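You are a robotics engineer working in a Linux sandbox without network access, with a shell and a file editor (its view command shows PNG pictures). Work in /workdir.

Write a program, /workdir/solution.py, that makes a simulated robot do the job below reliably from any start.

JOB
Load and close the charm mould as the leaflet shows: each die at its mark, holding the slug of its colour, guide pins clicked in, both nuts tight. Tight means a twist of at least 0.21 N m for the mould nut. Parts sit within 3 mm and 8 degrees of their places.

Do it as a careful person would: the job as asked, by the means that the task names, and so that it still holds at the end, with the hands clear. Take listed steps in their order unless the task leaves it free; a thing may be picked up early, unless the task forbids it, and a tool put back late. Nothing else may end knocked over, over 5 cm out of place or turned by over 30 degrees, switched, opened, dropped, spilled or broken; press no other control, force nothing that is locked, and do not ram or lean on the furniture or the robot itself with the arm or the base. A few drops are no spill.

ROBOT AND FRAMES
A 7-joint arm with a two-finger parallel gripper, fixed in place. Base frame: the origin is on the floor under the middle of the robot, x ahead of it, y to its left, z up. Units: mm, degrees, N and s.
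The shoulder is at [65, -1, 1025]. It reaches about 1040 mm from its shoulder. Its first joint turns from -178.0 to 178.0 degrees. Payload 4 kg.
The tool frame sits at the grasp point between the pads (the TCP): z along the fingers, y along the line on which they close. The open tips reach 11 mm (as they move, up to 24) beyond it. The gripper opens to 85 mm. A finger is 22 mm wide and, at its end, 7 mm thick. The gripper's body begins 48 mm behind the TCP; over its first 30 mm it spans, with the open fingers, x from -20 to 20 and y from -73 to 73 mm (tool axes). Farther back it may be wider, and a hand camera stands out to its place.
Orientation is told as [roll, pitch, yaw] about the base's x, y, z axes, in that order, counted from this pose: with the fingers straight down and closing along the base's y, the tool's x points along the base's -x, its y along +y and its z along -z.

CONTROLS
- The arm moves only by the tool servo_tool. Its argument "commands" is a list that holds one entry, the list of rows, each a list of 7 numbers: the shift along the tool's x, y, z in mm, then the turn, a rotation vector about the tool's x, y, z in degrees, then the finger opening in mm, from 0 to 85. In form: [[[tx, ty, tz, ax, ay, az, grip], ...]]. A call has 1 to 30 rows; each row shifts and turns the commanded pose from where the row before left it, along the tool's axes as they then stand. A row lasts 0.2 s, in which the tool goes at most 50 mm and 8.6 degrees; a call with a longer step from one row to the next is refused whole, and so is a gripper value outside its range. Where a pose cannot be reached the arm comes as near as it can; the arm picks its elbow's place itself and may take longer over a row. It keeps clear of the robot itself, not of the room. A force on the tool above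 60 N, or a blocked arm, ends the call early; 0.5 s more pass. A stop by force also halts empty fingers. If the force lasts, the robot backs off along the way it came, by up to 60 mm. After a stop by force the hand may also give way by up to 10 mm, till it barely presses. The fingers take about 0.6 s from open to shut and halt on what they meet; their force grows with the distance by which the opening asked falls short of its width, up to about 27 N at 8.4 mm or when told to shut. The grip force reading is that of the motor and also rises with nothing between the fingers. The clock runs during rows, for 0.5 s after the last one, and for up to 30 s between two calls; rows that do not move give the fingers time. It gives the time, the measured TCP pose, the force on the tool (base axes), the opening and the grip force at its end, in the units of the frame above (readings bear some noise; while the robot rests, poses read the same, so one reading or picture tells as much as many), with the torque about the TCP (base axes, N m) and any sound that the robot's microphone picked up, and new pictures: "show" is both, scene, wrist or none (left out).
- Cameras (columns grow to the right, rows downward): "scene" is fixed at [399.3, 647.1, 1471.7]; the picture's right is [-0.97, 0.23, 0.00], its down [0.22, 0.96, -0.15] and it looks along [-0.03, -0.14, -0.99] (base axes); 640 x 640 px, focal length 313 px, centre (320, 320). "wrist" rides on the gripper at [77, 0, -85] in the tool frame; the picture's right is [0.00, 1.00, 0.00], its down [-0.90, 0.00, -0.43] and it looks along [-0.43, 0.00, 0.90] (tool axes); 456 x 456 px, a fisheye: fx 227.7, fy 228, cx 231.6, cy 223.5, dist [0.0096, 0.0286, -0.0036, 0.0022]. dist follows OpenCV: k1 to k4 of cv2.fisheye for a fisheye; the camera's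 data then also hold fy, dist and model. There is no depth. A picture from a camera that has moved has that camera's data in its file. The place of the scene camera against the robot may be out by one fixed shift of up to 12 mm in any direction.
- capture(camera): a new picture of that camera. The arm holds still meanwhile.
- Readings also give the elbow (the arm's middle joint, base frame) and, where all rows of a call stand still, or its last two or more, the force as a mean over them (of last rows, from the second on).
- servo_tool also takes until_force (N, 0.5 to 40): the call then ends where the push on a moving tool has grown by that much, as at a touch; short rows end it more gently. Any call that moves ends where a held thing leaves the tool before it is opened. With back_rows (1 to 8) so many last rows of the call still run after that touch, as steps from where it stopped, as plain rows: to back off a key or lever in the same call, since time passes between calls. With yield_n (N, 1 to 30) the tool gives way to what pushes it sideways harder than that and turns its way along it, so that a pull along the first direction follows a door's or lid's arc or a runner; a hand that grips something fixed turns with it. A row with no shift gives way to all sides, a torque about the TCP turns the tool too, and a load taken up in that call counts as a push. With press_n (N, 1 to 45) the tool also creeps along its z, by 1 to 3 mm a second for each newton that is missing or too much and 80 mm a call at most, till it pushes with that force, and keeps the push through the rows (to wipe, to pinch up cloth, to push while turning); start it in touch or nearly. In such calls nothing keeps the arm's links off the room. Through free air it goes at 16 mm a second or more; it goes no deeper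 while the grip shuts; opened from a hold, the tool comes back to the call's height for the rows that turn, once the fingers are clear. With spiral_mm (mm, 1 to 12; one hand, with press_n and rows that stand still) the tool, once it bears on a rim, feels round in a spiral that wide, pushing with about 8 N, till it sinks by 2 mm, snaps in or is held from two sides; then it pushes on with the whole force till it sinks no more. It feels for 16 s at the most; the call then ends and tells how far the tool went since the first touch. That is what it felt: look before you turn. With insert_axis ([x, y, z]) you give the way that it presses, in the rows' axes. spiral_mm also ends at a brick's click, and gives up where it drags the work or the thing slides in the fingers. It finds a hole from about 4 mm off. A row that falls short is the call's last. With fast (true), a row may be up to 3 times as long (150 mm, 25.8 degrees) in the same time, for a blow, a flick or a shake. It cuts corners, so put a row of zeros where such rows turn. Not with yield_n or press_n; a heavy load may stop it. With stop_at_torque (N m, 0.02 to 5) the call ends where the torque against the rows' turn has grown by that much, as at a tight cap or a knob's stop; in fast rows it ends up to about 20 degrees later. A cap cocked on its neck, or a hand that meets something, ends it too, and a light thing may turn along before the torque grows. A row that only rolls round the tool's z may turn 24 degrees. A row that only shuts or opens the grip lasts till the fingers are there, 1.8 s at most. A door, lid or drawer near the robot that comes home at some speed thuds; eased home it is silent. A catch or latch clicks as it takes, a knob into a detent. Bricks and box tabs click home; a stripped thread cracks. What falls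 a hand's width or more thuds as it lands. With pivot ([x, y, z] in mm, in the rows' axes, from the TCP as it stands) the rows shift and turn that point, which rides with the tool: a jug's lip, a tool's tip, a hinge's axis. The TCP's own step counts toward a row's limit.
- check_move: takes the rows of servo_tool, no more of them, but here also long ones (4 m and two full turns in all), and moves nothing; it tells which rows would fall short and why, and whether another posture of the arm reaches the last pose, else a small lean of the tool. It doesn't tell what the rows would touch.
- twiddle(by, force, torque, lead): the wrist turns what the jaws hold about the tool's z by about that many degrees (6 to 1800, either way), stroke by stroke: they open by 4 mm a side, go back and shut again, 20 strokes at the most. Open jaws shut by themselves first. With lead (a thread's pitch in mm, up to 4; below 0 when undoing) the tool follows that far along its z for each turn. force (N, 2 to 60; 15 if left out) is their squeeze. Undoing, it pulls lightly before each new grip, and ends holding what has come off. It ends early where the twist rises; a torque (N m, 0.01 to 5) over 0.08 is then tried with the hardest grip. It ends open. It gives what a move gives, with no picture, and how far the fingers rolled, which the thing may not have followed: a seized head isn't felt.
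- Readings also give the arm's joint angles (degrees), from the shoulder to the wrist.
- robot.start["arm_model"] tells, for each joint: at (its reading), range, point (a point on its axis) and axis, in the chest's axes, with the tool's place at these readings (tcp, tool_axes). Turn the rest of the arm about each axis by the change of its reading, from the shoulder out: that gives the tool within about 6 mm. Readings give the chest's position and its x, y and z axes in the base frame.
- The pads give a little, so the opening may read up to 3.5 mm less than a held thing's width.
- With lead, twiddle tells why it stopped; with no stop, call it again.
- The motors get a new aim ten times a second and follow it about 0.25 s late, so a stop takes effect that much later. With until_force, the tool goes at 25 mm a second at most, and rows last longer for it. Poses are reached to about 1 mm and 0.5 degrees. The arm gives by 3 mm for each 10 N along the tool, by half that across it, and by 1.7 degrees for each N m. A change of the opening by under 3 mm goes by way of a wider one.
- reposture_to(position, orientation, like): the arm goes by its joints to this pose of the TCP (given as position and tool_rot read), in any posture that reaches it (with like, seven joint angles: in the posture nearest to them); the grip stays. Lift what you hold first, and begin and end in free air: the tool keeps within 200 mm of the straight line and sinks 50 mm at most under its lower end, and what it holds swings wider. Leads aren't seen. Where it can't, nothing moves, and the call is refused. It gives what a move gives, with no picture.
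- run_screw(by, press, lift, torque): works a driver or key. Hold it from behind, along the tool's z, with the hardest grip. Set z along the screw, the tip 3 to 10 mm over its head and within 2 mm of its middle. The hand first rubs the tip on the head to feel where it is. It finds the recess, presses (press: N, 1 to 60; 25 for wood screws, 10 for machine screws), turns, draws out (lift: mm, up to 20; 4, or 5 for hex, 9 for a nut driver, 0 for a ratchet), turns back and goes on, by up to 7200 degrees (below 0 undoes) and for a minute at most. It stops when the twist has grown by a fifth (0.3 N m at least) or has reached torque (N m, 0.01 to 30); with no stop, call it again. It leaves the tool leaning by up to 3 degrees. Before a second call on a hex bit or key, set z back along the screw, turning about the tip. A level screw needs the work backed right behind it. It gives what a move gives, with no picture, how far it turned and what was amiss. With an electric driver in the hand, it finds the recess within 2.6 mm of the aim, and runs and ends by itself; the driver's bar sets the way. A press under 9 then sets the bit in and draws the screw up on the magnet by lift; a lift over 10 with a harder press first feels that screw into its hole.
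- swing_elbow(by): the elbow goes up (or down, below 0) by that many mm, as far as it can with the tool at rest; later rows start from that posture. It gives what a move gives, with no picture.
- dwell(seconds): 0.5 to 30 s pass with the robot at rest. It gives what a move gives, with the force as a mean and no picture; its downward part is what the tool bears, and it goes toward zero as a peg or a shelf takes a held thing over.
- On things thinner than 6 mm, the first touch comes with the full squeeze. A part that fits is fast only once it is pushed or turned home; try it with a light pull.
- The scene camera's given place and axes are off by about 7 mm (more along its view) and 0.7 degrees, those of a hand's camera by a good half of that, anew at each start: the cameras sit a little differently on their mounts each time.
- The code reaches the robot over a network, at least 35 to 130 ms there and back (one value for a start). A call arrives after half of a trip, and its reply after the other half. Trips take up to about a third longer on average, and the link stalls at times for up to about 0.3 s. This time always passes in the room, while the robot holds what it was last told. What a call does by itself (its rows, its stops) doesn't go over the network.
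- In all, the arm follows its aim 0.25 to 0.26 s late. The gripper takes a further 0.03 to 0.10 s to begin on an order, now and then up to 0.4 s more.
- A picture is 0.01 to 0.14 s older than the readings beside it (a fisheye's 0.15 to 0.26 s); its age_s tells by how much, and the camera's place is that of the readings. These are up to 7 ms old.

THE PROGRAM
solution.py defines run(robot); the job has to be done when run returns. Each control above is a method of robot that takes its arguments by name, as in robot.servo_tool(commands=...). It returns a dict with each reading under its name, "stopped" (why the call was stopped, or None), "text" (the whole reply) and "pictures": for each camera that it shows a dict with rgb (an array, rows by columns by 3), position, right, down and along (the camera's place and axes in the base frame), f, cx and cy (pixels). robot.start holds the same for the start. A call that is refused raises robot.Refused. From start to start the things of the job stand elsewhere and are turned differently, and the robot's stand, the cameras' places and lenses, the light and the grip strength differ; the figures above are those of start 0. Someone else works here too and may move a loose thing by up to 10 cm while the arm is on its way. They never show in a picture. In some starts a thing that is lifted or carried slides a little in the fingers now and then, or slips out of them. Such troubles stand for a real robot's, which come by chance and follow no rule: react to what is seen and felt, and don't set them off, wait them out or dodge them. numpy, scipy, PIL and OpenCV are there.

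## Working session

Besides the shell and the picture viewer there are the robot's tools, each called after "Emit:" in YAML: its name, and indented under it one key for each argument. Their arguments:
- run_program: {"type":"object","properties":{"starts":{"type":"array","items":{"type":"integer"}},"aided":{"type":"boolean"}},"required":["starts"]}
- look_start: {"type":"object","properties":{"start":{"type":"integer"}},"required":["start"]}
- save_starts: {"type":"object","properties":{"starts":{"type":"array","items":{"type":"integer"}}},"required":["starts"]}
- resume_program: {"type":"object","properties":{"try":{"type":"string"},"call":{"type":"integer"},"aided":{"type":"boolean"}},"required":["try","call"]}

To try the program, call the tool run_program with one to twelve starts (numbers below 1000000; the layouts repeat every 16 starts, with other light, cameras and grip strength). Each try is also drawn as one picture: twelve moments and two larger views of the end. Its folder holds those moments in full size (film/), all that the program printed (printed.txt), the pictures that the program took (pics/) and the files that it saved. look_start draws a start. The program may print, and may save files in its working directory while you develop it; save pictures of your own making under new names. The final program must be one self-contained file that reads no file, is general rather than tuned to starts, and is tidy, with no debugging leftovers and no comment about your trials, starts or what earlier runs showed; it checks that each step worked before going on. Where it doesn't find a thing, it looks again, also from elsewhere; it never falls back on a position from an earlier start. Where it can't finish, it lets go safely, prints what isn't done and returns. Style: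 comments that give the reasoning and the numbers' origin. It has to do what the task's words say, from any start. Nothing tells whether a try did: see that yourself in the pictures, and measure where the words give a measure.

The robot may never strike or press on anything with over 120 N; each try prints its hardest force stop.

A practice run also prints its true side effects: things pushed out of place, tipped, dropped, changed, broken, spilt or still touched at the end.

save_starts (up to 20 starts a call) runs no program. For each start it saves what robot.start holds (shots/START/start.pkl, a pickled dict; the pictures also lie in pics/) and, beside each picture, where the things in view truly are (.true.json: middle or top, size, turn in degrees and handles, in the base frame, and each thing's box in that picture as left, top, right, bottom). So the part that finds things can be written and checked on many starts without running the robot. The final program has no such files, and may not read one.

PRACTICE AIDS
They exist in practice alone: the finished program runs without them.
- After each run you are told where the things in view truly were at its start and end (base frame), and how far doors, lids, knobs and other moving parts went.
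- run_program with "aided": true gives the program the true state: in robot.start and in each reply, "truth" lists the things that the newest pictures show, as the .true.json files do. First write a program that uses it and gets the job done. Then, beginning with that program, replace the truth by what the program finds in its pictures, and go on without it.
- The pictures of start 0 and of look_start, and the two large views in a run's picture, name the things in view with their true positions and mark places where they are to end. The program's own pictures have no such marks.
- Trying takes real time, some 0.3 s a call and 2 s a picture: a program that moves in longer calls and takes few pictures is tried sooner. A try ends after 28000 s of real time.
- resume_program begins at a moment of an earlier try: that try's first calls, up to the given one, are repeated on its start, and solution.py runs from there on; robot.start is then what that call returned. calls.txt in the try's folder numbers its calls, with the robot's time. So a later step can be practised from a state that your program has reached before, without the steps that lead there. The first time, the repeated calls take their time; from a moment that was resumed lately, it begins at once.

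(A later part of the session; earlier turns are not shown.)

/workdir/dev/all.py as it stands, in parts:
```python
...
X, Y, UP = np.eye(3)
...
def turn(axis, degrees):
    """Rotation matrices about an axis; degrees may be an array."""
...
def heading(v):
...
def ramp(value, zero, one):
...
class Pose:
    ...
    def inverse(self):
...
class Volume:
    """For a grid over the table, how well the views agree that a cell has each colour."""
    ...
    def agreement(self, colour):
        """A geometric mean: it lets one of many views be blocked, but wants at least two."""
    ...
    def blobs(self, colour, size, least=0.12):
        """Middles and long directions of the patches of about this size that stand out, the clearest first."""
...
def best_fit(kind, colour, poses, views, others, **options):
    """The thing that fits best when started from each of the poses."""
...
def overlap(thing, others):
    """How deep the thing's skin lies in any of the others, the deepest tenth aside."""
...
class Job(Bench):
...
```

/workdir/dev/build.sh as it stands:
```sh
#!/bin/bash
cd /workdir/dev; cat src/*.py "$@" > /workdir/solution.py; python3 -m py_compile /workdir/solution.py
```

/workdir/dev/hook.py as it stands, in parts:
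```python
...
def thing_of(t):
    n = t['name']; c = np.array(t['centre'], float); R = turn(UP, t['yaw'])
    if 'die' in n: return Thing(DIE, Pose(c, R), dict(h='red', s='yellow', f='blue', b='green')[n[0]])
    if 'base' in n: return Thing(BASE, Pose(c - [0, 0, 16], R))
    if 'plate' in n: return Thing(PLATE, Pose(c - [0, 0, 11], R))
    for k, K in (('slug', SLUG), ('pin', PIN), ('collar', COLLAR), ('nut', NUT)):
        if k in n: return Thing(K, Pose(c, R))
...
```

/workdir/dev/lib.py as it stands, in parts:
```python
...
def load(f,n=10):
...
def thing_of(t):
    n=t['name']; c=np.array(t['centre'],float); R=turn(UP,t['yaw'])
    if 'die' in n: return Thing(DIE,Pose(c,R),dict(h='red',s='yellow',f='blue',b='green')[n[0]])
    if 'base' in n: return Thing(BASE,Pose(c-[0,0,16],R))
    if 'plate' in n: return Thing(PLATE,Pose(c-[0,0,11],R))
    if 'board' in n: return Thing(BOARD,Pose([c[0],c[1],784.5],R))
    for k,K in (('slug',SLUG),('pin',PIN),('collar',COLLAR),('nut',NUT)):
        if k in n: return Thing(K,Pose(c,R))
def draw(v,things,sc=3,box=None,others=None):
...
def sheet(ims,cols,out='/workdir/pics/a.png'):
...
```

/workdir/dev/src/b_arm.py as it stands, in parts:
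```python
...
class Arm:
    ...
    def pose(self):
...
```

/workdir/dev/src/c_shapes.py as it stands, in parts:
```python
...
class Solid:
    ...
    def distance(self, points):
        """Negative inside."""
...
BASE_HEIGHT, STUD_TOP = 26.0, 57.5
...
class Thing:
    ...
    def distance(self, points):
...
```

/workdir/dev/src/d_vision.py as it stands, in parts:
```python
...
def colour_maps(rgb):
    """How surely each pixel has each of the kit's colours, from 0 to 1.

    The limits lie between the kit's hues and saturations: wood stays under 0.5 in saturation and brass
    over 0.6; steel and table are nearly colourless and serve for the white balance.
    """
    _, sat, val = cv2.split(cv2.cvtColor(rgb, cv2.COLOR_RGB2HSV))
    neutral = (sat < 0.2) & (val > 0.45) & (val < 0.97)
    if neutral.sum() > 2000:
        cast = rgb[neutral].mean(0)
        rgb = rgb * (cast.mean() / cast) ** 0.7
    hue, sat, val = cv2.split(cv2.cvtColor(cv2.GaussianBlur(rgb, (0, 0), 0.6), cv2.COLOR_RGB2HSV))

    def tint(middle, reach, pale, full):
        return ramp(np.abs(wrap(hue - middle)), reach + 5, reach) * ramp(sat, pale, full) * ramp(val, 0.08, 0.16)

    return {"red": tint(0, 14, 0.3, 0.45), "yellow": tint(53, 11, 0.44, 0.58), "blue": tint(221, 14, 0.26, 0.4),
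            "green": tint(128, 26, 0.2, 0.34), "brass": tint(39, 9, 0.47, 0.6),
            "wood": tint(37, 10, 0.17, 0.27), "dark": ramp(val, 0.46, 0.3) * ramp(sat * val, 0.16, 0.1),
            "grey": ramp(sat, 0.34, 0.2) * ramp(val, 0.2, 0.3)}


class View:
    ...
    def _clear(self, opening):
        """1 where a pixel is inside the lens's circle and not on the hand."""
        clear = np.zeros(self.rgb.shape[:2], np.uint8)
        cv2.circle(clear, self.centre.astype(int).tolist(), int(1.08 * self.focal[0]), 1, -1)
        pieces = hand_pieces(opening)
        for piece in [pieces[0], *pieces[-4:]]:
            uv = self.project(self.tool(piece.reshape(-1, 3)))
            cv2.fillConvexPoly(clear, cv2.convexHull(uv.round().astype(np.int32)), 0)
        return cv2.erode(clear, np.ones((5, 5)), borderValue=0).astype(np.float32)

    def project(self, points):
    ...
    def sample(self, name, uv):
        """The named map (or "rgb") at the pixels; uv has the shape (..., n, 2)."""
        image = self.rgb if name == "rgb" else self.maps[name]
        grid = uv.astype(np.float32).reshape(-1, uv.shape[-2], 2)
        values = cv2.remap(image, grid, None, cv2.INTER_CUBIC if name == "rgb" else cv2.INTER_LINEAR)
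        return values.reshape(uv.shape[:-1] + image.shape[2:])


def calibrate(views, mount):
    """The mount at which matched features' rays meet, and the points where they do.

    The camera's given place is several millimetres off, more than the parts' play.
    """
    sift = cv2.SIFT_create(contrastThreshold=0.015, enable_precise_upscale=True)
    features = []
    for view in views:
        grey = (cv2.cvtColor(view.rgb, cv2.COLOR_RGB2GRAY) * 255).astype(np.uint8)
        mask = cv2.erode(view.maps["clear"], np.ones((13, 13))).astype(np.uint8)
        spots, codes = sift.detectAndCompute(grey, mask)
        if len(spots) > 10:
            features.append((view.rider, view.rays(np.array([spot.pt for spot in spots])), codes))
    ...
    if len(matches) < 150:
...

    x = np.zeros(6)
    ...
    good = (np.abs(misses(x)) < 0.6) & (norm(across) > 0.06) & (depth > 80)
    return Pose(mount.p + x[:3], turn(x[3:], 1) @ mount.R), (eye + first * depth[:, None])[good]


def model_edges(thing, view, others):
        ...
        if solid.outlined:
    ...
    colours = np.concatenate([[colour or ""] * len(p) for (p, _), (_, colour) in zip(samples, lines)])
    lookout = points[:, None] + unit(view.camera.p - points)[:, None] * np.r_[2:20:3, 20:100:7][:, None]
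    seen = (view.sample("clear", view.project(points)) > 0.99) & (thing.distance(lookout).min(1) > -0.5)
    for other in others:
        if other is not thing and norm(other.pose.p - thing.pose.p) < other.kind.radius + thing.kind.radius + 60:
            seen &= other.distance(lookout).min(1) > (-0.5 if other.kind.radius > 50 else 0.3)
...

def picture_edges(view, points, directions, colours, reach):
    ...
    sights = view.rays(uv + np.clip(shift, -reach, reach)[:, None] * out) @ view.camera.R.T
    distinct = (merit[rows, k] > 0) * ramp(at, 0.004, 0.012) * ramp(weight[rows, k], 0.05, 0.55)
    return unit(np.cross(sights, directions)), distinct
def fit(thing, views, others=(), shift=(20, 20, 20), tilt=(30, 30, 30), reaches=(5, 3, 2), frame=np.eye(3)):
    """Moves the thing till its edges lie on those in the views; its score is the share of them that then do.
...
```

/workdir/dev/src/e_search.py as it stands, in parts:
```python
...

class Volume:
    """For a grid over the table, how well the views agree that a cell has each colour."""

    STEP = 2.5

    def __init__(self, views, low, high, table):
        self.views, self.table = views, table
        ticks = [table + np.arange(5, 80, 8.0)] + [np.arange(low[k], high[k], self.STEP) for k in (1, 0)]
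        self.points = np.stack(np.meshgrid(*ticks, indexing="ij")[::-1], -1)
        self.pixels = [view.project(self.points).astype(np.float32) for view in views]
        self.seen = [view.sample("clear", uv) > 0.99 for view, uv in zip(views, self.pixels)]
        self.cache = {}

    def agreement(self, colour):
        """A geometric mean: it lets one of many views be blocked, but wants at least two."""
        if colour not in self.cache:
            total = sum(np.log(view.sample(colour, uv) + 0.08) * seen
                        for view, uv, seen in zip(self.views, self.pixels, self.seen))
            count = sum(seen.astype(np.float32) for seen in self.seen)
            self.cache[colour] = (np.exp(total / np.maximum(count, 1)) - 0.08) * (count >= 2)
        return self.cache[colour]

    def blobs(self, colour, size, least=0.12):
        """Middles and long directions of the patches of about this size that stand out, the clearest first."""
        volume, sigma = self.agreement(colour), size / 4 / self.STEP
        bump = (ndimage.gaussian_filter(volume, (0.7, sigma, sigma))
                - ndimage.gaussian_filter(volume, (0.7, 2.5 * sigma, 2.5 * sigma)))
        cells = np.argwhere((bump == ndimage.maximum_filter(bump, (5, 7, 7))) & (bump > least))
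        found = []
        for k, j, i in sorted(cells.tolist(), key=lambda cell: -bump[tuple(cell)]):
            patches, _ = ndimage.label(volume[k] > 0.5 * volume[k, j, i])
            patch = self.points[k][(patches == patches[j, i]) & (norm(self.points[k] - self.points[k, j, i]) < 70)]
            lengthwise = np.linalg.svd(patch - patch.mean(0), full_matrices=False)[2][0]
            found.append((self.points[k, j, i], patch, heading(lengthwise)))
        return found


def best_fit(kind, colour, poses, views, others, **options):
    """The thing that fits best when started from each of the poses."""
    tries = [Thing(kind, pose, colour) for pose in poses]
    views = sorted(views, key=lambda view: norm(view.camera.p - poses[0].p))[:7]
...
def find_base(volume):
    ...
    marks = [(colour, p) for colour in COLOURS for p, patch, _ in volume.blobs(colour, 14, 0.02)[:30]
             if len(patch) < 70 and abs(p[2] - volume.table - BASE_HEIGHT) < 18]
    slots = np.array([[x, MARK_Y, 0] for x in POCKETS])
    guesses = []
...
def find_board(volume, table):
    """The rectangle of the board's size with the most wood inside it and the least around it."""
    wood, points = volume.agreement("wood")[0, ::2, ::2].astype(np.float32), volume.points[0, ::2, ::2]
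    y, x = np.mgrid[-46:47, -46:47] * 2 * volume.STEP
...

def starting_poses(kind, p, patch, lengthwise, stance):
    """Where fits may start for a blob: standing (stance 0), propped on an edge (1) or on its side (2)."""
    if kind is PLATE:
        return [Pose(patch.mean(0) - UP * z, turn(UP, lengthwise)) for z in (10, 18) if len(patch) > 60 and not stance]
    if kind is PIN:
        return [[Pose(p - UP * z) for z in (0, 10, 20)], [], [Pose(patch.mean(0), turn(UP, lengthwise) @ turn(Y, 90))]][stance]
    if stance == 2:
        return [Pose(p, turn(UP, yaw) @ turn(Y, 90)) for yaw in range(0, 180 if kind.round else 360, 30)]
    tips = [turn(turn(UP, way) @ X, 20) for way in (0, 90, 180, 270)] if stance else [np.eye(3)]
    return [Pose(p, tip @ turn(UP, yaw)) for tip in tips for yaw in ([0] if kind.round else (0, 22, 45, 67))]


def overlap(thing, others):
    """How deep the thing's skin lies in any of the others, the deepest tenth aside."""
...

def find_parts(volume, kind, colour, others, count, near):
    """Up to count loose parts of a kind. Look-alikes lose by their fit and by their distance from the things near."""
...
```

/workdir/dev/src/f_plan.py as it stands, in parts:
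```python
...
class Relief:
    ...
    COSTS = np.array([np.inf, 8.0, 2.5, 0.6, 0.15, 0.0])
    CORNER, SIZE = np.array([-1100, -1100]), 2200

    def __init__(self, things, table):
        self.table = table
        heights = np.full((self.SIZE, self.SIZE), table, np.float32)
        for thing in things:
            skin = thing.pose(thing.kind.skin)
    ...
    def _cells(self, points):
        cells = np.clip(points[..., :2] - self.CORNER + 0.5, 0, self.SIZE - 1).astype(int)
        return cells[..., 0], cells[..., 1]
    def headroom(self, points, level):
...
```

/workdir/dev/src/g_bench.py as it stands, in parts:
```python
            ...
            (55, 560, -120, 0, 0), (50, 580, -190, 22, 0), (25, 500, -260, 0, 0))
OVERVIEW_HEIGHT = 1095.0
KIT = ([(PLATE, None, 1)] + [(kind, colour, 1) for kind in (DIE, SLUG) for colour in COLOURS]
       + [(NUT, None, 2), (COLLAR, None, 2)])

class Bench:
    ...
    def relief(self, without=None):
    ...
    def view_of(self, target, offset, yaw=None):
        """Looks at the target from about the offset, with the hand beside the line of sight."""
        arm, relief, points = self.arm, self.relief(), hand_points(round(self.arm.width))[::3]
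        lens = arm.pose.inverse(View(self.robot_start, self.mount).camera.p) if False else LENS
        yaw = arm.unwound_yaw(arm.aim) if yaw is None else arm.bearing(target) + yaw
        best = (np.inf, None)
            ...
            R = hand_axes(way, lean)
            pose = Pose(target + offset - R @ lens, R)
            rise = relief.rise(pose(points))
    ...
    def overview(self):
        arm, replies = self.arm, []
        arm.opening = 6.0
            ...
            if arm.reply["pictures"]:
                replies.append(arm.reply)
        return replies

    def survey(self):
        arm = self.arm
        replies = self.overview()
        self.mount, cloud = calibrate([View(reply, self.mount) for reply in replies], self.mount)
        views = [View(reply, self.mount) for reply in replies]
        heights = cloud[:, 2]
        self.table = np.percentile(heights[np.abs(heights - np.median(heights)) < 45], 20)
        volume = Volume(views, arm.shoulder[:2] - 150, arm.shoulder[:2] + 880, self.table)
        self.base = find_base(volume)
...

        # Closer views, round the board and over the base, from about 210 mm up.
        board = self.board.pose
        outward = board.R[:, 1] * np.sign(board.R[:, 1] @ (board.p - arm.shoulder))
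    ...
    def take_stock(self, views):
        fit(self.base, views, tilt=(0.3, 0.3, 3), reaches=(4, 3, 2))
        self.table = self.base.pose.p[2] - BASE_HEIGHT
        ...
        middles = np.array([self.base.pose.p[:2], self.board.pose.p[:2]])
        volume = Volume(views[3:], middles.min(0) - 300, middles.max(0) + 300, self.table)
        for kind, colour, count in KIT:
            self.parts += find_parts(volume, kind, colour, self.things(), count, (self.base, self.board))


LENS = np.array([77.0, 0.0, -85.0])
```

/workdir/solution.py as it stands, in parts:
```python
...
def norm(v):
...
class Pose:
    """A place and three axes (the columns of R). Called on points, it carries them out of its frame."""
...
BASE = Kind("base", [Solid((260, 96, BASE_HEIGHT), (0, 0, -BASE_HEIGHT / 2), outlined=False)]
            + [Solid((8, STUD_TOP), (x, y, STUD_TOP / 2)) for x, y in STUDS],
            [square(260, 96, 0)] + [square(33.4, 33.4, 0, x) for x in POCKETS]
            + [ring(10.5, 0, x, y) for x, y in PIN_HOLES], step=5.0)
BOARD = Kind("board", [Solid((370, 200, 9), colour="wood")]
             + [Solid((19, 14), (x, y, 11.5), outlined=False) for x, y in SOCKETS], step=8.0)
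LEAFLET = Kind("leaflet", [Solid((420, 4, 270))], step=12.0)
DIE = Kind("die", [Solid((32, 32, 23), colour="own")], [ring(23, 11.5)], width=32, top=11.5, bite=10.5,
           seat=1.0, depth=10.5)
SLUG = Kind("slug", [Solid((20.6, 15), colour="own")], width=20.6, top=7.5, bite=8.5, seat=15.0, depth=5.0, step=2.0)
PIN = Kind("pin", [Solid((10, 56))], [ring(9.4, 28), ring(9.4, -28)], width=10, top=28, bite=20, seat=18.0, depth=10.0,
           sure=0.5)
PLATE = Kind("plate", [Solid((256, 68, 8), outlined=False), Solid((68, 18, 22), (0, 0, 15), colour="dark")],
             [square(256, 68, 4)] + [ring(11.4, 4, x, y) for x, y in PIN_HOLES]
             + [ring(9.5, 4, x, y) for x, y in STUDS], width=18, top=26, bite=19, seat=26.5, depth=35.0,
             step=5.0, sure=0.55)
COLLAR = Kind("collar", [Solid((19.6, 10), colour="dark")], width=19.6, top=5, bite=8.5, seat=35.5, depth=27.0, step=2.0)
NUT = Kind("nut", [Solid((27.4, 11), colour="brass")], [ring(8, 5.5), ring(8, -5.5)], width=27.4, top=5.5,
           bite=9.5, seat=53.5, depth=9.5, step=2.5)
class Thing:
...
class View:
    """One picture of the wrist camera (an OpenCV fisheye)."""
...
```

```bash
cd /workdir/dev
cat >> lib.py <<'E'
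KINDS={k.name:k for k in (BASE,BOARD,LEAFLET,DIE,SLUG,PIN,PLATE,COLLAR,NUT)}
class Run:
    def __init__(s,name):
        s.name=name; s.log=pickle.load(open(glob.glob(f'/workdir/runs/{name}*/log.pkl')[0],'rb'))
        s.states=[i for i,l in enumerate(s.log) if l['call']=='state']
        pic=s.log[0]['reply']['pictures']['wrist']; C=np.array([pic[k] for k in ('right','down','along')]).T
        s.m0=s.mount=Pose((np.array(pic['position'])-s.log[0]['reply']['position'])@C)
        if s.states: s.mount=Pose(*s.log[s.states[0]]['mount']); s.table=s.log[s.states[0]]['table']
        s.pics=[i for i,l in enumerate(s.log) if l['call']!='state' and i and 'wrist' in l['reply'].get('pictures',{})]
    def view(s,i): return View(s.log[i]['reply'],s.mount)
    def survey(s): return [s.view(i) for i in s.pics if i<s.states[0]]
    def things(s,k=0):
        out=[]
        for n,c,p,R,sc in s.log[s.states[k]]['things']:
            t=Thing(KINDS[n],Pose(p,R),c); t.score=sc; out.append(t)
        return out
    def truth(s,idx):
        T=[]
        for i in idx:
            for t in s.log[i]['reply'].get('truth') or []:
                if 'yaw' in t and not any(o['name']==t['name'] and norm(np.array(o['centre'])-t['centre'])<8 for o in T): T.append(t)
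        out=[]
        for t in T:
            th=thing_of(t)
            if th: th.tilt=t['tilt']; out.append(th)
        return out
E
sed -i "s/n=t\['name'\]; c=np.array(t\['centre'\],float); R=turn(UP,t\['yaw'\])/n=t['name']; c=np.array(t['centre'],float); R=turn(UP,t.get('yaw',0))/" lib.py
sed -i "s/R = turn(UP, t\['yaw'\])/R = turn(UP, t.get('yaw', 0))/" hook.py
grep -A8 "> fetch yellow slug" ../runs/012_start36/dbg.txt | grep -E "fit|PIC" | cut -c1-150; grep -A8 "> insert call 311" ../runs/012_start46/dbg.txt | cut -c1-150;  grep -E "fit pin" ../runs/012_start4[06]/dbg.txt | cut -c1-150
cat > g6.py <<'E'
from lib import *
ims=[]
r=Run('012_start36'); i=[i for i in r.pics if i>159][0]; v=r.view(i); T=r.truth([i]); ims.append(draw(v,T,3,(v.tool([0,0,60]),90)))
r=Run('012_start46')
for lo,h in ((311,228),(258,90),(287,90)):
    i=[i for i in r.pics if i>=lo][0]; v=r.view(i); T=r.truth([i]); ims.append(cv2.resize(draw(v,[],3,(v.tool([0,0,80 if h>100 else 40]),h)),(540,540),interpolation=cv2.INTER_AREA))
V=r.survey()
for v in (V[0],V[9]): ims.append(cv2.resize(draw(v,r.things(),2),(540,540),interpolation=cv2.INTER_AREA))
sheet(ims,3)
E
python3 g6.py
```

```text
    [161] 437.0 servo 1  [352.8, 306.8, 864.6] [-1.9, -1.5, -34.1] F [0.07, 0.31, -0.06] T [0.0, -0.03, 0.0] w 31.5 j3 -20.3  PIC
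  fit yellow slug 0.49 moved [ 0.32 -0.03  0.  ] [ 0.   -0.02 -0.88] err[ 0.7 -0.1  0.4] tilt 3/0
    [164] 442.6 servo 1  [353.4, 307.0, 923.9] [-1.9, -1.5, -34.1] F [-0.23, 0.12, 0.02] T [-0.01, -0.02, -0.01] w 60.2 j3 -22.4  PIC
    [167] 449.0 servo 1  [352.4, 306.0, 863.6] [0.0, 0.1, -30.0] F [0.44, 0.06, -0.27] T [-0.01, 0.01, 0.02] w 31.6 j3 -22.8  PIC
  fit yellow slug 0.44 moved [1.   0.14 0.  ] [-0.05  0.02 -0.33] err[1.  0.1 0. ] tilt 0/0
> insert call 311
    [311] 741.5 servo 1  [495.2, 363.2, 873.5] [0.1, -0.6, -43.8] F [0.2, 0.5, -4.4] T [-0.01, -0.02, 0.02] w 17.9 j3 -32.9  
    [312] 744.9 servo 10  [237.1, 501.9, 915.8] [-0.2, 0.0, -99.6] F [-0.5, 0.2, -4.0] T [-0.01, -0.03, 0.03] w 17.9 j3 -20.3  
    [313] 746.4 servo 1  [237.1, 501.8, 915.6] [-0.2, -0.1, -99.5] F [-0.22, -0.15, -4.14] T [0.0, 0.01, -0.01] w 17.9 j3 -20.3  PIC
  fit plate 0.7 moved [-0.12 -0.7  -0.47] [ 1.12 -0.2  -0.01] err[-0.1 -0.5 -0.9] tilt 1/1 yaw0.5
  fit base 0.03 moved [ 0.2  -0.05  0.  ] [-0.   -0.    0.04] err[ 0.1  0.3 -0.7] tilt 0/0 yaw0.4
< insert SETBACK the base is not where it was
    [314] 748.8 servo 1  [237.1, 502.3, 915.8] [0.2, -0.3, -99.5] F [0.15, -0.09, -0.78] T [-0.02, 0.03, -0.04] w 60.4 j3 -20.1  
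    [315] 750.5 servo 2  [234.8, 502.5, 976.9] [0.1, -0.2, -99.5] F [0.5, -0.1, -0.2] T [-0.04, 0.0, 0.02] w 60.1 j3 -20.9  
../runs/012_start40/dbg.txt:  fit pin 0.75 moved [-0.1   0.34 -0.01] [-0.   -0.05 -0.21] err[ 0.3  1.4 -1.2] tilt 1/0
../runs/012_start40/dbg.txt:  fit pin 0.7 moved [-0.09 -1.38  0.28] [-1.91  0.02  0.01] err[-0.3 -0.4 -0.6] tilt 2/1
../runs/012_start40/dbg.txt:  fit pin 0.71 moved [-0.    0.2   0.07] [ 0.19 -0.   -0.  ] err[-0.7 -0.3 -1.6] tilt 0/2
../runs/012_start40/dbg.txt:  fit pin 0.64 moved [ 0.1  -0.07 -0.02] [ 0.28  0.16 -0.05] err[ 0.5  2.4 -1.5] tilt 0/3
../runs/012_start40/dbg.txt:  fit pin 0.74 moved [ 0.6  -0.03 -0.  ] [ 0.    0.03 -0.19] err[ 0.3 -0.2 -1. ] tilt 0/0
../runs/012_start40/dbg.txt:  fit pin 0.82 moved [ 0.37 -0.7   0.02] [-1.67 -0.44  0.  ] err[ 0.  -0.3 -1.1] tilt 2/0
../runs/012_start40/dbg.txt:  fit pin 0.76 moved [ 0.05  0.07 -0.08] [ 0.25  0.06 -0.  ] err[ 0.6 -0.7 -1.3] tilt 0/2
../runs/012_start40/dbg.txt:  fit pin 0.82 moved [ 0.22  0.09 -0.27] [-0.04  0.51  0.16] err[-0.2 -0.2 -5.4] tilt 1/2
../runs/012_start46/dbg.txt:  fit pin 0.61 moved [ 0.47  0.57 -0.01] [-0.06 -0.03  0.04] err[ 0.5 -0.  -1.1] tilt 0/0
../runs/012_start46/dbg.txt:  fit pin 0.49 moved [-0.83 -0.4   0.02] [-0.85  2.24 -0.  ] err[ 0.  -0.5 -0.6] tilt 2/0
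../runs/012_start46/dbg.txt:  fit pin 0.73 moved [ 0.17  0.2  -0.01] [ 0.12 -0.26  0.  ] err[-0.4  0.4 -0.5] tilt 0/2
../runs/012_start46/dbg.txt:  fit pin 0.68 moved [-0.12  0.08  1.13] [ 1.12 -1.54 -0.  ] err[-0.6 -0.4 -3.8] tilt 2/1
../runs/012_start46/dbg.txt:  fit pin 0.7 moved [-0.18  1.59 -0.  ] [0.17 0.04 0.35] err[ 1.2  0.1 -0.8] tilt 1/0
../runs/012_start46/dbg.txt:  fit pin 0.64 moved [-0.93 -0.35  0.1 ] [-0.96  2.61  0.01] err[ 0.1 -0.  -0.4] tilt 3/1
../runs/012_start46/dbg.txt:  fit pin 0.73 moved [ 0.09  0.01 -0.1 ] [-0.02  0.05 -0.  ] err[-0.  -0.3 -1.3] tilt 0/2
../runs/012_start46/dbg.txt:  fit pin 0.75 moved [-0.11 -0.03  0.46] [ 1.24 -1.12 -0.23] err[-0.   0.2 -2.1] tilt 2/1
```

View /workdir/pics/a.png

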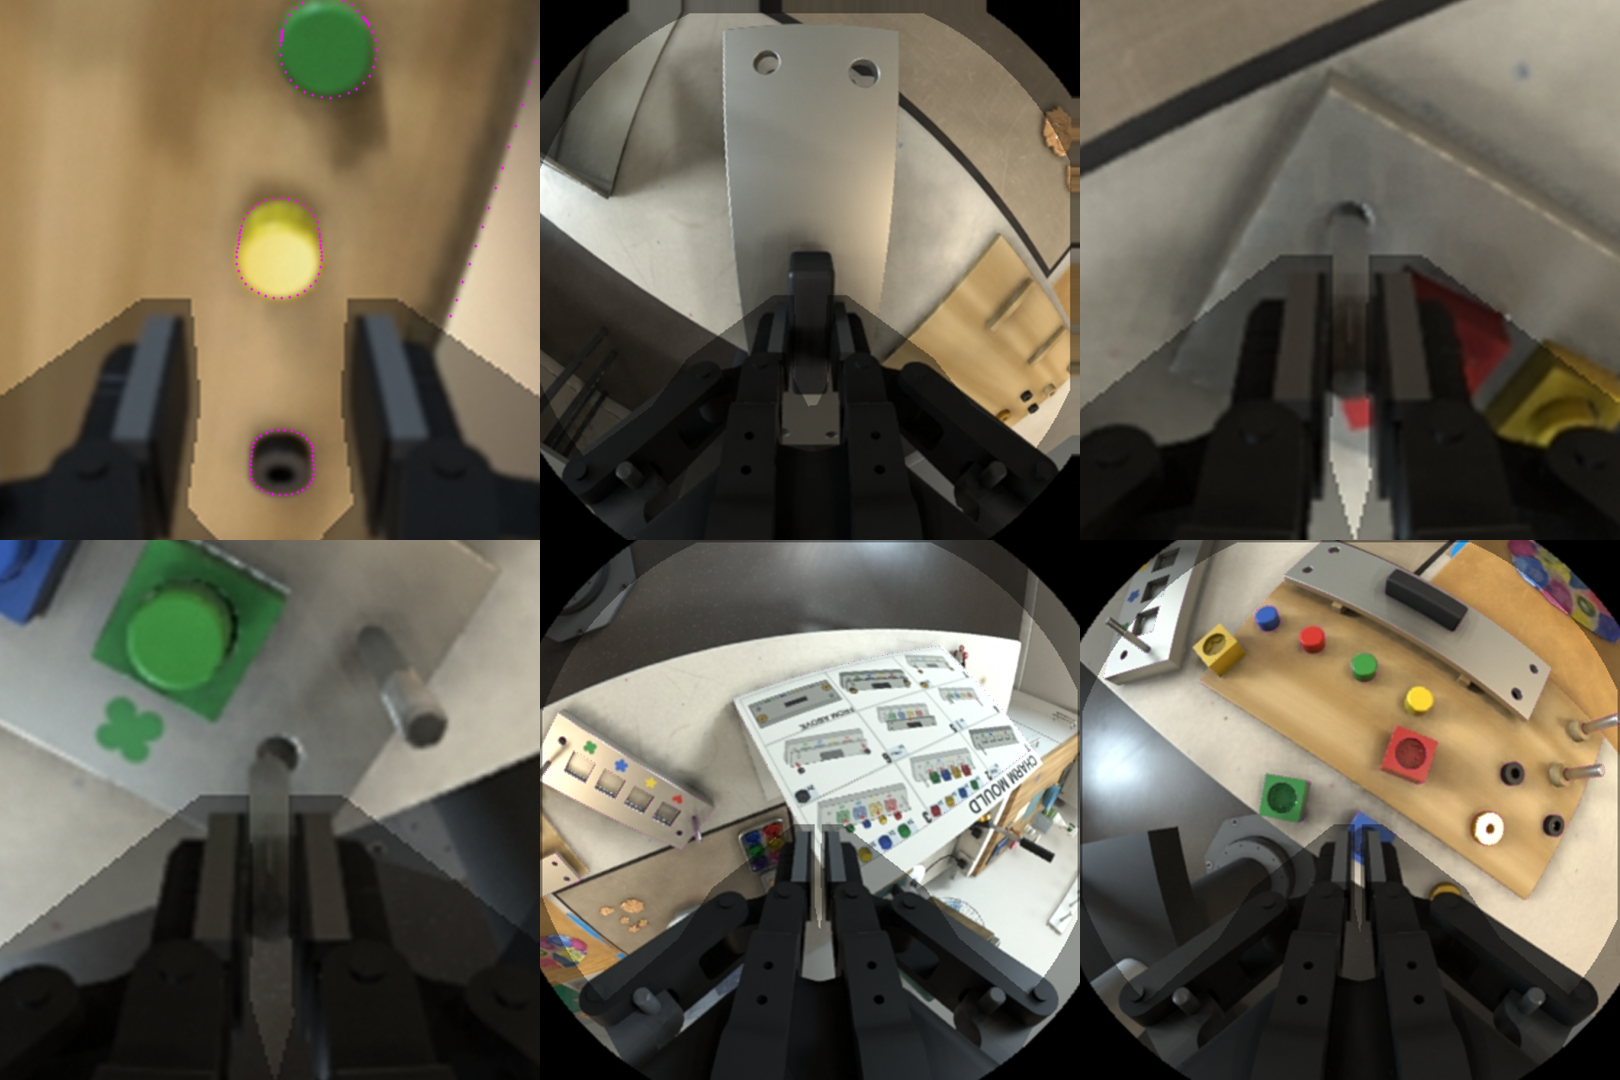

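```bash
cd /workdir/dev; cat > g7.py <<'E'
from lib import *
ims=[]
for name,cols in (('012_start36',('red','yellow')),('012_start40',('red',)),('012_start46',('yellow',))):
    r=Run(name); V=r.survey(); T=r.truth([i for i in r.pics if i<r.states[0]]); TH=r.things()
    base,board=TH[:2]; mid=np.array([base.pose.p[:2],board.pose.p[:2]])
    vol=Volume(V[3:],mid.min(0)-300,mid.max(0)+300,r.table)
    for c in cols:
        t=[t for t in T if t.kind is DIE and t.colour==c][0]
        B=vol.blobs(c,32,0.02); print(name,c,t.pose.p,len(B),[(k,(b[0]-t.pose.p).round(),[round(float(o.distance(b[0]))) for o in TH[:3]]) for k,b in enumerate(B) if norm(b[0]-t.pose.p)<30], vol.agreement(c)[norm(vol.points-t.pose.p)<8].max())
        t2=best_fit(DIE,c,[t.pose],V[3:],TH[:6]); print('   ',t2.score,overlap(t2,TH[:6]))
        ims+=[draw(v,[t2],2,(t.pose.p,35)) for v in V[3:]]
sheet(ims,11)
E
python3 g7.py
```

```text
012_start36 red [298. 283. 800.] 13 [(1, array([  0.,  -3., -17.]), [205, -4, 510])] 1.0
    0.7397484868174855 -1.1949141251018773
012_start36 yellow [154. 339. 791.] 16 [(2, array([ 4.,  3., -8.]), [85, 31, 367])] 0.8970537
    0.6665522516943441 -21.372958992213693
012_start40 red [447. 190. 800.] 26 [(0, array([ -1.,  -2., -15.]), [333, -4, 523])] 1.0
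    0.8598099038197449 -0.09509742350022636
012_start46 yellow [314. 360. 800.] 21 [(2, array([  2.,  -1., -16.]), [55, -4, 344])] 0.7446632
    0.8066754746688696 -1.0821354805186616
```

```bash
cd /workdir/dev; python3 - <<'E'
p='src/d_vision.py'; s=open(p).read()
s=s.replace('''    return {"red": tint(0, 14, 0.3, 0.45), "yellow": tint(53, 11, 0.44, 0.58), "blue": tint(221, 14, 0.26, 0.4),
            "green": tint(128, 26, 0.2, 0.34), "brass": tint(39, 9, 0.47, 0.6),
            "wood": tint(37, 10, 0.17, 0.27), "dark": ramp(val, 0.46, 0.3) * ramp(sat * val, 0.16, 0.1),
            "grey": ramp(sat, 0.34, 0.2) * ramp(val, 0.2, 0.3)}''','''    # Glare pales the yellow parts, but leaves their hue apart from wood's.
    maps = {"red": tint(0, 14, 0.3, 0.45), "blue": tint(221, 14, 0.26, 0.4), "green": tint(128, 26, 0.2, 0.34),
            "yellow": np.maximum(tint(53, 11, 0.44, 0.58), tint(57, 9, 0.22, 0.34)), "brass": tint(39, 9, 0.47, 0.6),
            "wood": tint(37, 10, 0.17, 0.27), "dark": ramp(val, 0.46, 0.3) * ramp(sat * val, 0.16, 0.1),
            "grey": ramp(sat, 0.34, 0.2) * ramp(val, 0.2, 0.3)}
    return {name: (values * 255).astype(np.uint8) for name, values in maps.items()}''')
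s=s.replace("np.ones((5, 5)), borderValue=0).astype(np.float32)","np.ones((5, 5)), borderValue=0) * np.uint8(255)")
s=s.replace('"""1 where a pixel is inside','"""Set where a pixel is inside')
s=s.replace('''        values = cv2.remap(image, grid, None, cv2.INTER_CUBIC if name == "rgb" else cv2.INTER_LINEAR)
''','''        values = (cv2.remap(image, grid, None, cv2.INTER_CUBIC) if name == "rgb"
                  else cv2.remap(image, grid, None, cv2.INTER_LINEAR) / np.float32(255))
''')
s=s.replace('np.ones((13, 13))).astype(np.uint8)','np.ones((13, 13)))')
s=s.replace('''    return Pose(mount.p + x[:3], turn(x[3:], 1) @ mount.R), (eye + first * depth[:, None])[good]''','''    found = Pose(mount.p + x[:3], turn(x[3:], 1) @ mount.R)
    for view in views:
        view.camera = view.rider @ found
    return found, (eye + first * depth[:, None])[good]''')
s=s.replace('''    """The mount at which matched features' rays meet, and the points where they do.
''','''    """Gives the views the mount at which matched features' rays meet; returns it and the points where they do.
''')
s=s.replace("ramp(at, 0.004, 0.012) * ramp(weight[rows, k], 0.05, 0.55)","ramp(at, 0.004, 0.012) * ramp(weight[rows, k], -0.4, 0.55)")
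s=s.replace('''        if other is not thing and norm(other.pose.p - thing.pose.p) < other.kind.radius + thing.kind.radius + 60:''','''        if other is not thing and norm(other.pose.p - thing.pose.p) < other.kind.radius + thing.kind.radius + 100:''')
s=s.replace("np.r_[2:20:3, 20:100:7]","np.r_[2:20:3, 20:130:7]")
open(p,'w').write(s)

p='src/e_search.py'; s=open(p).read()
a=s.index("class Volume"); b=s.index("def best_fit(")
s=s[:a]+'''class Volume:
    """For a grid over the table, how well the views agree that a cell has each colour.

    The agreement is a geometric mean: it lets one of many views be blocked, but wants at least two.
    """

    STEP = 2.5

    def __init__(self, views, low, high, heights):
        self.views = views
        ticks = [heights] + [np.arange(low[k], high[k], self.STEP) for k in (1, 0)]
        self.points = np.stack(np.meshgrid(*map(np.float32, ticks), indexing="ij")[::-1], -1)
        count = np.zeros(self.points.shape[:3], np.float32)
        self.agreement = {colour: np.zeros_like(count) for colour in views[0].maps if colour != "clear"}
        for view, k in itertools.product(views, range(len(heights))):
            uv = view.project(self.points[k]).astype(np.float32)
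            seen = view.sample("clear", uv) > 0.99
            count[k] += seen
            for colour, total in self.agreement.items():
                total[k] += np.log(view.sample(colour, uv) + 0.08) * seen
        for total in self.agreement.values():
            total[:] = (np.exp(total / np.maximum(count, 1)) - 0.08) * (count >= 2)

    def blobs(self, colour, size, least):
        """Middles, cells and long directions of the patches of about this size that stand out, the clearest first."""
        volume, sigma = self.agreement[colour], size / 4 / self.STEP
        near, far = (ndimage.gaussian_filter(volume, (0.8, s, s), mode="constant") for s in (sigma, 2.5 * sigma))
        bump = near - far
        cells = np.argwhere((bump == ndimage.maximum_filter(bump, (5, 7, 7))) & (bump > least))
        found = []
        for k, j, i in sorted(cells.tolist(), key=lambda cell: -bump[tuple(cell)])[:60]:
            patches, _ = ndimage.label(volume[k] > 0.5 * volume[k, j, i])
            patch = self.points[k][patches == patches[j, i]].astype(float)
            patch = patch[norm(patch - self.points[k, j, i]) < 70]
            lengthwise = np.linalg.svd(patch - patch.mean(0), full_matrices=False)[2][0]
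            found.append((self.points[k, j, i].astype(float), patch, heading(lengthwise)))
        return found


'''+s[b:]
s=s.replace('''[:30]
             if len(patch) < 70 and abs(p[2] - volume.table - BASE_HEIGHT) < 18]''','''[:30] if len(patch) < 70]''')
s=s.replace('volume.agreement("wood")[0, ::2, ::2].astype(np.float32)','volume.agreement["wood"][0, ::2, ::2]')
a=s.index("def starting_poses"); b=s.index("def overlap(")
s=s[:a]+'''def starting_poses(kind, p, patch, lengthwise, stance):
    """Where fits may start for a blob: standing (stance 0), propped on an edge (1) or on its side (2)."""
    if kind is PLATE:
        return [Pose(patch.mean(0) - UP * z, turn(UP, lengthwise)) for z in (10, 18) if len(patch) > 60 and not stance]
    if kind is PIN:
        return [[Pose(p - UP * z) for z in (0, 10, 20)], [], [Pose(patch.mean(0), turn(UP, lengthwise) @ turn(Y, 90))]][stance]
    if stance == 2:
        return [Pose(p, turn(UP, yaw) @ turn(Y, 90)) for yaw in range(0, 180 if kind.round else 360, 30)]
    tips = [turn(turn(UP, way) @ X, 20) for way in (0, 90, 180, 270)] if stance else [np.eye(3)]
    return [Pose(p, tip @ turn(UP, yaw)) for tip in tips for yaw in ([0] if kind.round else (0, 22, 45, 67))]


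'''+s[b:]
a=s.index("def find_parts(")
s=s[:a]+'''def find_parts(volume, kind, colour, others, relief, count, near):
    """Up to count loose parts of a kind. Look-alikes lose by their fit and by their distance from the things near."""
    def remoteness(p):
        return min(thing.distance(p) for thing in near)

    def lowered(pose):
        return pose if kind in (PLATE, PIN) else pose + -UP * relief.headroom(pose(kind.skin), 0)

    tint = colour or kind.solids[-1].colour or "grey"
    blobs = [blob for blob in volume.blobs(tint, kind.width, 0.05) if remoteness(blob[0]) < 260
             and all(other.distance(blob[0]) > 0 for other in others if other.kind.radius < 50)]
    blobs = sorted(blobs, key=lambda blob: remoteness(blob[0]) > 90)[:10]
    found = []
    for stance in range(3):
        for blob in blobs:
            poses = [lowered(pose) for pose in starting_poses(kind, *blob, stance)]
            if poses and all(thing.distance(poses[0].p) > 0 for thing in found if thing.score > kind.sure):
                thing = best_fit(kind, colour, poses, volume.views, others)
                thing.score -= 0.2 * ramp(remoteness(thing.pose.p), 70, 220)
                if thing.score > kind.sure - 0.15 and overlap(thing, others) < 3.5:
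                    found.append(thing)
        found = sorted(found, key=lambda thing: -thing.score)
        found = [a for k, a in enumerate(found) if all(norm(a.pose.p - b.pose.p) > kind.width * 0.8 for b in found[:k])]
        if sum(thing.score > kind.sure for thing in found) >= count:
            break
    return found[:count]


'''
open(p,'w').write(s)

p='src/f_plan.py'; s=open(p).read()
s=s.replace("    CORNER, SIZE = np.array([-1100, -1100]), 2200\n","")
s=s.replace('''        heights = np.full((self.SIZE, self.SIZE), table, np.float32)
''','''        corners = np.vstack([thing.pose(thing.kind.corners)[:, :2] for thing in things])
        self.corner, self.size = corners.min(0) - 20, np.ptp(corners, axis=0).astype(int) + 40
        heights = np.full(self.size, table, np.float32)
''').replace("self.CORNER + 0.5, 0, self.SIZE - 1","self.corner + 0.5, 0, self.size - 1")
open(p,'w').write(s)

p='src/g_bench.py'; s=open(p).read()
s=s.replace('''        lens = arm.pose.inverse(View(self.robot_start, self.mount).camera.p) if False else LENS
''','').replace("R @ lens","R @ LENS").replace('''

LENS = np.array([77.0, 0.0, -85.0])
''','\n\n').replace("OVERVIEW_HEIGHT = 1095.0\n","OVERVIEW_HEIGHT = 1095.0\nLENS = np.array([77.0, 0.0, -85.0])\n")
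s=s.replace("arm, replies = self.arm, []","arm, views = self.arm, []").replace('''                replies.append(arm.reply)
        return replies''','''                views.append(View(arm.reply, self.mount))
        return views''')
s=s.replace('''        replies = self.overview()
        self.mount, cloud = calibrate([View(reply, self.mount) for reply in replies], self.mount)
        views = [View(reply, self.mount) for reply in replies]
''','''        views = self.overview()
        self.locate_fixtures(views)
        self.take_stock(views + self.close_views())

    def locate_fixtures(self, views):
        arm = self.arm
        self.mount, cloud = calibrate(views, self.mount)
''').replace('''    def survey(self):
        arm = self.arm
''','''    def survey(self):
''')
s=s.replace("arm.shoulder[:2] + 880, self.table)","arm.shoulder[:2] + 880, self.table + np.arange(6, 40, 4))")
a=s.index("\n        # Closer views"); b=s.index("        fit(self.base, views, tilt")
s=s[:a]+'''
    def close_views(self):
        """Views from about 210 mm up, round the board and over the base."""
        board = self.board.pose
        outward = board.R[:, 1] * np.sign(board.R[:, 1] @ (board.p - self.arm.shoulder))
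        left = np.cross(UP, outward)
        views = [self.view_of(board.p + left * aside + outward * (across / 3 - 20), UP * 215 + outward * across * 0.8, yaw)
                 for aside, across, yaw in ((-140, -70, -260), (-130, 50, -190), (0, -80, -120), (20, 50, -180),
                                            (150, -80, -260), (170, 40, -150))]
        return views + [self.view_of(self.base.pose.p, UP * 200, -100)]

    def take_stock(self, views):
        self.mount, _ = calibrate(views, self.mount)
'''+s[b:]
s=s.replace("middles.max(0) + 300, self.table)","middles.max(0) + 300, self.table + np.arange(2, 60, 7))\n        relief = self.relief()")
s=s.replace("self.things(), count, (self.base","self.things(), relief, count, (self.base")
open(p,'w').write(s)
E
cat > g8.py <<'E'
from lib import *
import resource
for name in sys.argv[1:]:
    r=Run(name); r.mount=r.m0; V=r.survey(); T=r.truth([i for i in r.pics if i<r.states[0]])
    class R: start=r.log[0]['reply']
    j=Job(R); t0=time.process_time(); j.locate_fixtures(V[:7]); t1=time.process_time()
    for v in V[7:]: v.camera=v.rider@j.mount
    j.take_stock(V)
    def err(th): return min([norm(o.pose.p-th.pose.p) for o in T if o.kind is th.kind and (th.kind is not DIE or o.colour==th.colour)],default=-1)
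    print(name,f'{t1-t0:.0f}+{time.process_time()-t1:.0f}s {resource.getrusage(0).ru_maxrss>>10}MB table {j.table:.1f} lf {j.leaflet and round(j.leaflet.score,2)} n={len(j.parts)}',' '.join(f'{t.kind.name[:3]}{t.score*100:.0f}'+(f'/ERR{err(t):.0f}' if err(t)>2.5 else '') for t in [j.base]+j.parts))
E
python3 g8.py 012_start36 012_start40 & python3 g8.py 012_start46; wait
```

```text
012_start46 7+20s 314MB table 778.7 lf 0.69 n=15 bas85 pin73 pin76 pla78 die87 die87 die82 die79 slu85 slu87 slu83 slu73 nut86 nut79 col91 col88
012_start36 7+20s 298MB table 778.3 lf 0.73 n=15 bas73 pin75 pin60 pla69 die72 die72 die84 die69 slu79 slu83 slu75 slu76 nut78 nut75 col89 col88
012_start40 6+20s 362MB table 780.2 lf 0.77 n=15 bas85 pin73 pin75 pla77 die87 die88 die87 die84 slu85 slu86 slu83 slu73 nut81 nut72 col89 col85
```

```bash
cd /workdir; grep -B4 -A2 -i "snap" runs/00[5-7]*/printed.txt | cut -c1-330 | head -30; grep -n "press_n" runs/007_start8/solution.py | cut -c1-220
```

```text
runs/006_start8/printed.txt-pin grip 180.8 [661.2, 194.9, 845.3] [0.0, 0.2, -135.1] F [0.03, -0.07, 0.1] T [-0.03, 0.03, 0.01] w 10.3 30.0 
runs/006_start8/printed.txt-  lifted 182.6 [660.2, 195.1, 916.1] [0.0, 0.2, -135.1] F [0.04, -0.28, 0.12] T [0.03, -0.02, 0.01] w 10.3 29.7 
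runs/006_start8/printed.txt-  above [145.4 455.4   0. ] 187.0 [144.6, 455.9, 867.1] [-0.1, 0.1, -136.0] F [0.3, -0.3, -0.5] T [-0.03, -0.01, 0.0] w 10.3 29.7 
runs/006_start8/printed.txt-  touch 188.8 [145.6, 455.4, 857.9] [0.0, 0.1, -136.0] F [0.8, -0.6, -1.7] T [-0.02, -0.04, 0.01] w 10.3 30.3 {'stopped in row 5': "the force on the tool changed by as much as was asked; the commanded pose now lies on the row's line, as far along as the tool got"}
runs/006_start8/printed.txt:  spiral 197.7 [146.2, 456.1, 840.4] [0.6, 0.1, -136.1] F [1.33, -2.26, 10.43] T [0.04, 0.0, 0.0] w 10.3 29.4 {'the tool went since the first touch': [0.5, 0.4, -16.7], 'heard': 'snap', 'stopped in row 3': 'it sank and bears again, or is held from two sides; the commanded pose is now the measured one'
runs/006_start8/printed.txt-  open 198.7 [144.1, 458.7, 842.4] [0.7, 0.3, -136.0] F [-3.0, 2.53, 1.7] T [-0.12, -0.15, -0.03] w 24.0 0.1 
runs/006_start8/printed.txt-pin grip 207.0 [623.5, 156.5, 844.5] [0.1, 0.1, -134.9] F [-0.1, -0.08, -0.04] T [-0.01, 0.0, 0.0] w 10.1 29.5 
runs/006_start8/printed.txt-  lifted 208.8 [622.5, 155.2, 913.6] [0.1, 0.1, -134.9] F [-0.06, 0.02, 0.07] T [0.01, -0.01, 0.0] w 10.1 29.9 
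runs/006_start8/printed.txt-  above [328.6 576.6   0. ] 212.9 [326.3, 576.7, 866.8] [-0.2, -0.1, -135.9] F [0.3, 0.2, 0.3] T [0.03, -0.03, 0.04] w 10.1 30.0 
runs/006_start8/printed.txt-  touch 214.6 [327.6, 577.0, 861.2] [-0.3, 0.0, -136.0] F [0.6, -0.9, 0.6] T [0.01, 0.02, 0.02] w 10.1 29.7 {'stopped in row 5': "the force on the tool changed by as much as was asked; the commanded pose now lies on the row's line, as far along as the tool got"}
runs/006_start8/printed.txt:  spiral 219.0 [329.7, 578.8, 840.6] [-0.6, 0.1, -135.8] F [-0.3, -1.17, 12.59] T [0.04, -0.05, 0.01] w 10.1 29.4 {'the tool went since the first touch': [2.2, 1.6, -21.0], 'heard': 'snap', 'stopped in row 3': 'it sank and bears again, or is held from two sides; the commanded pose is now the measured 
runs/006_start8/printed.txt-  open 220.0 [334.3, 574.8, 840.5] [-0.8, 0.1, -136.0] F [2.64, -5.84, 2.5] T [0.27, 0.21, 0.11] w 23.2 0.1 
51:        if s.last['stopped'] or 'press_n' in k or 'yield_n' in k or any('reach' in x for x in s.last): s.sync()
80:        if a.p[2]>seat+2: a.still(3,press_n=press,spiral_mm=sp); a.say('  spiral')
```

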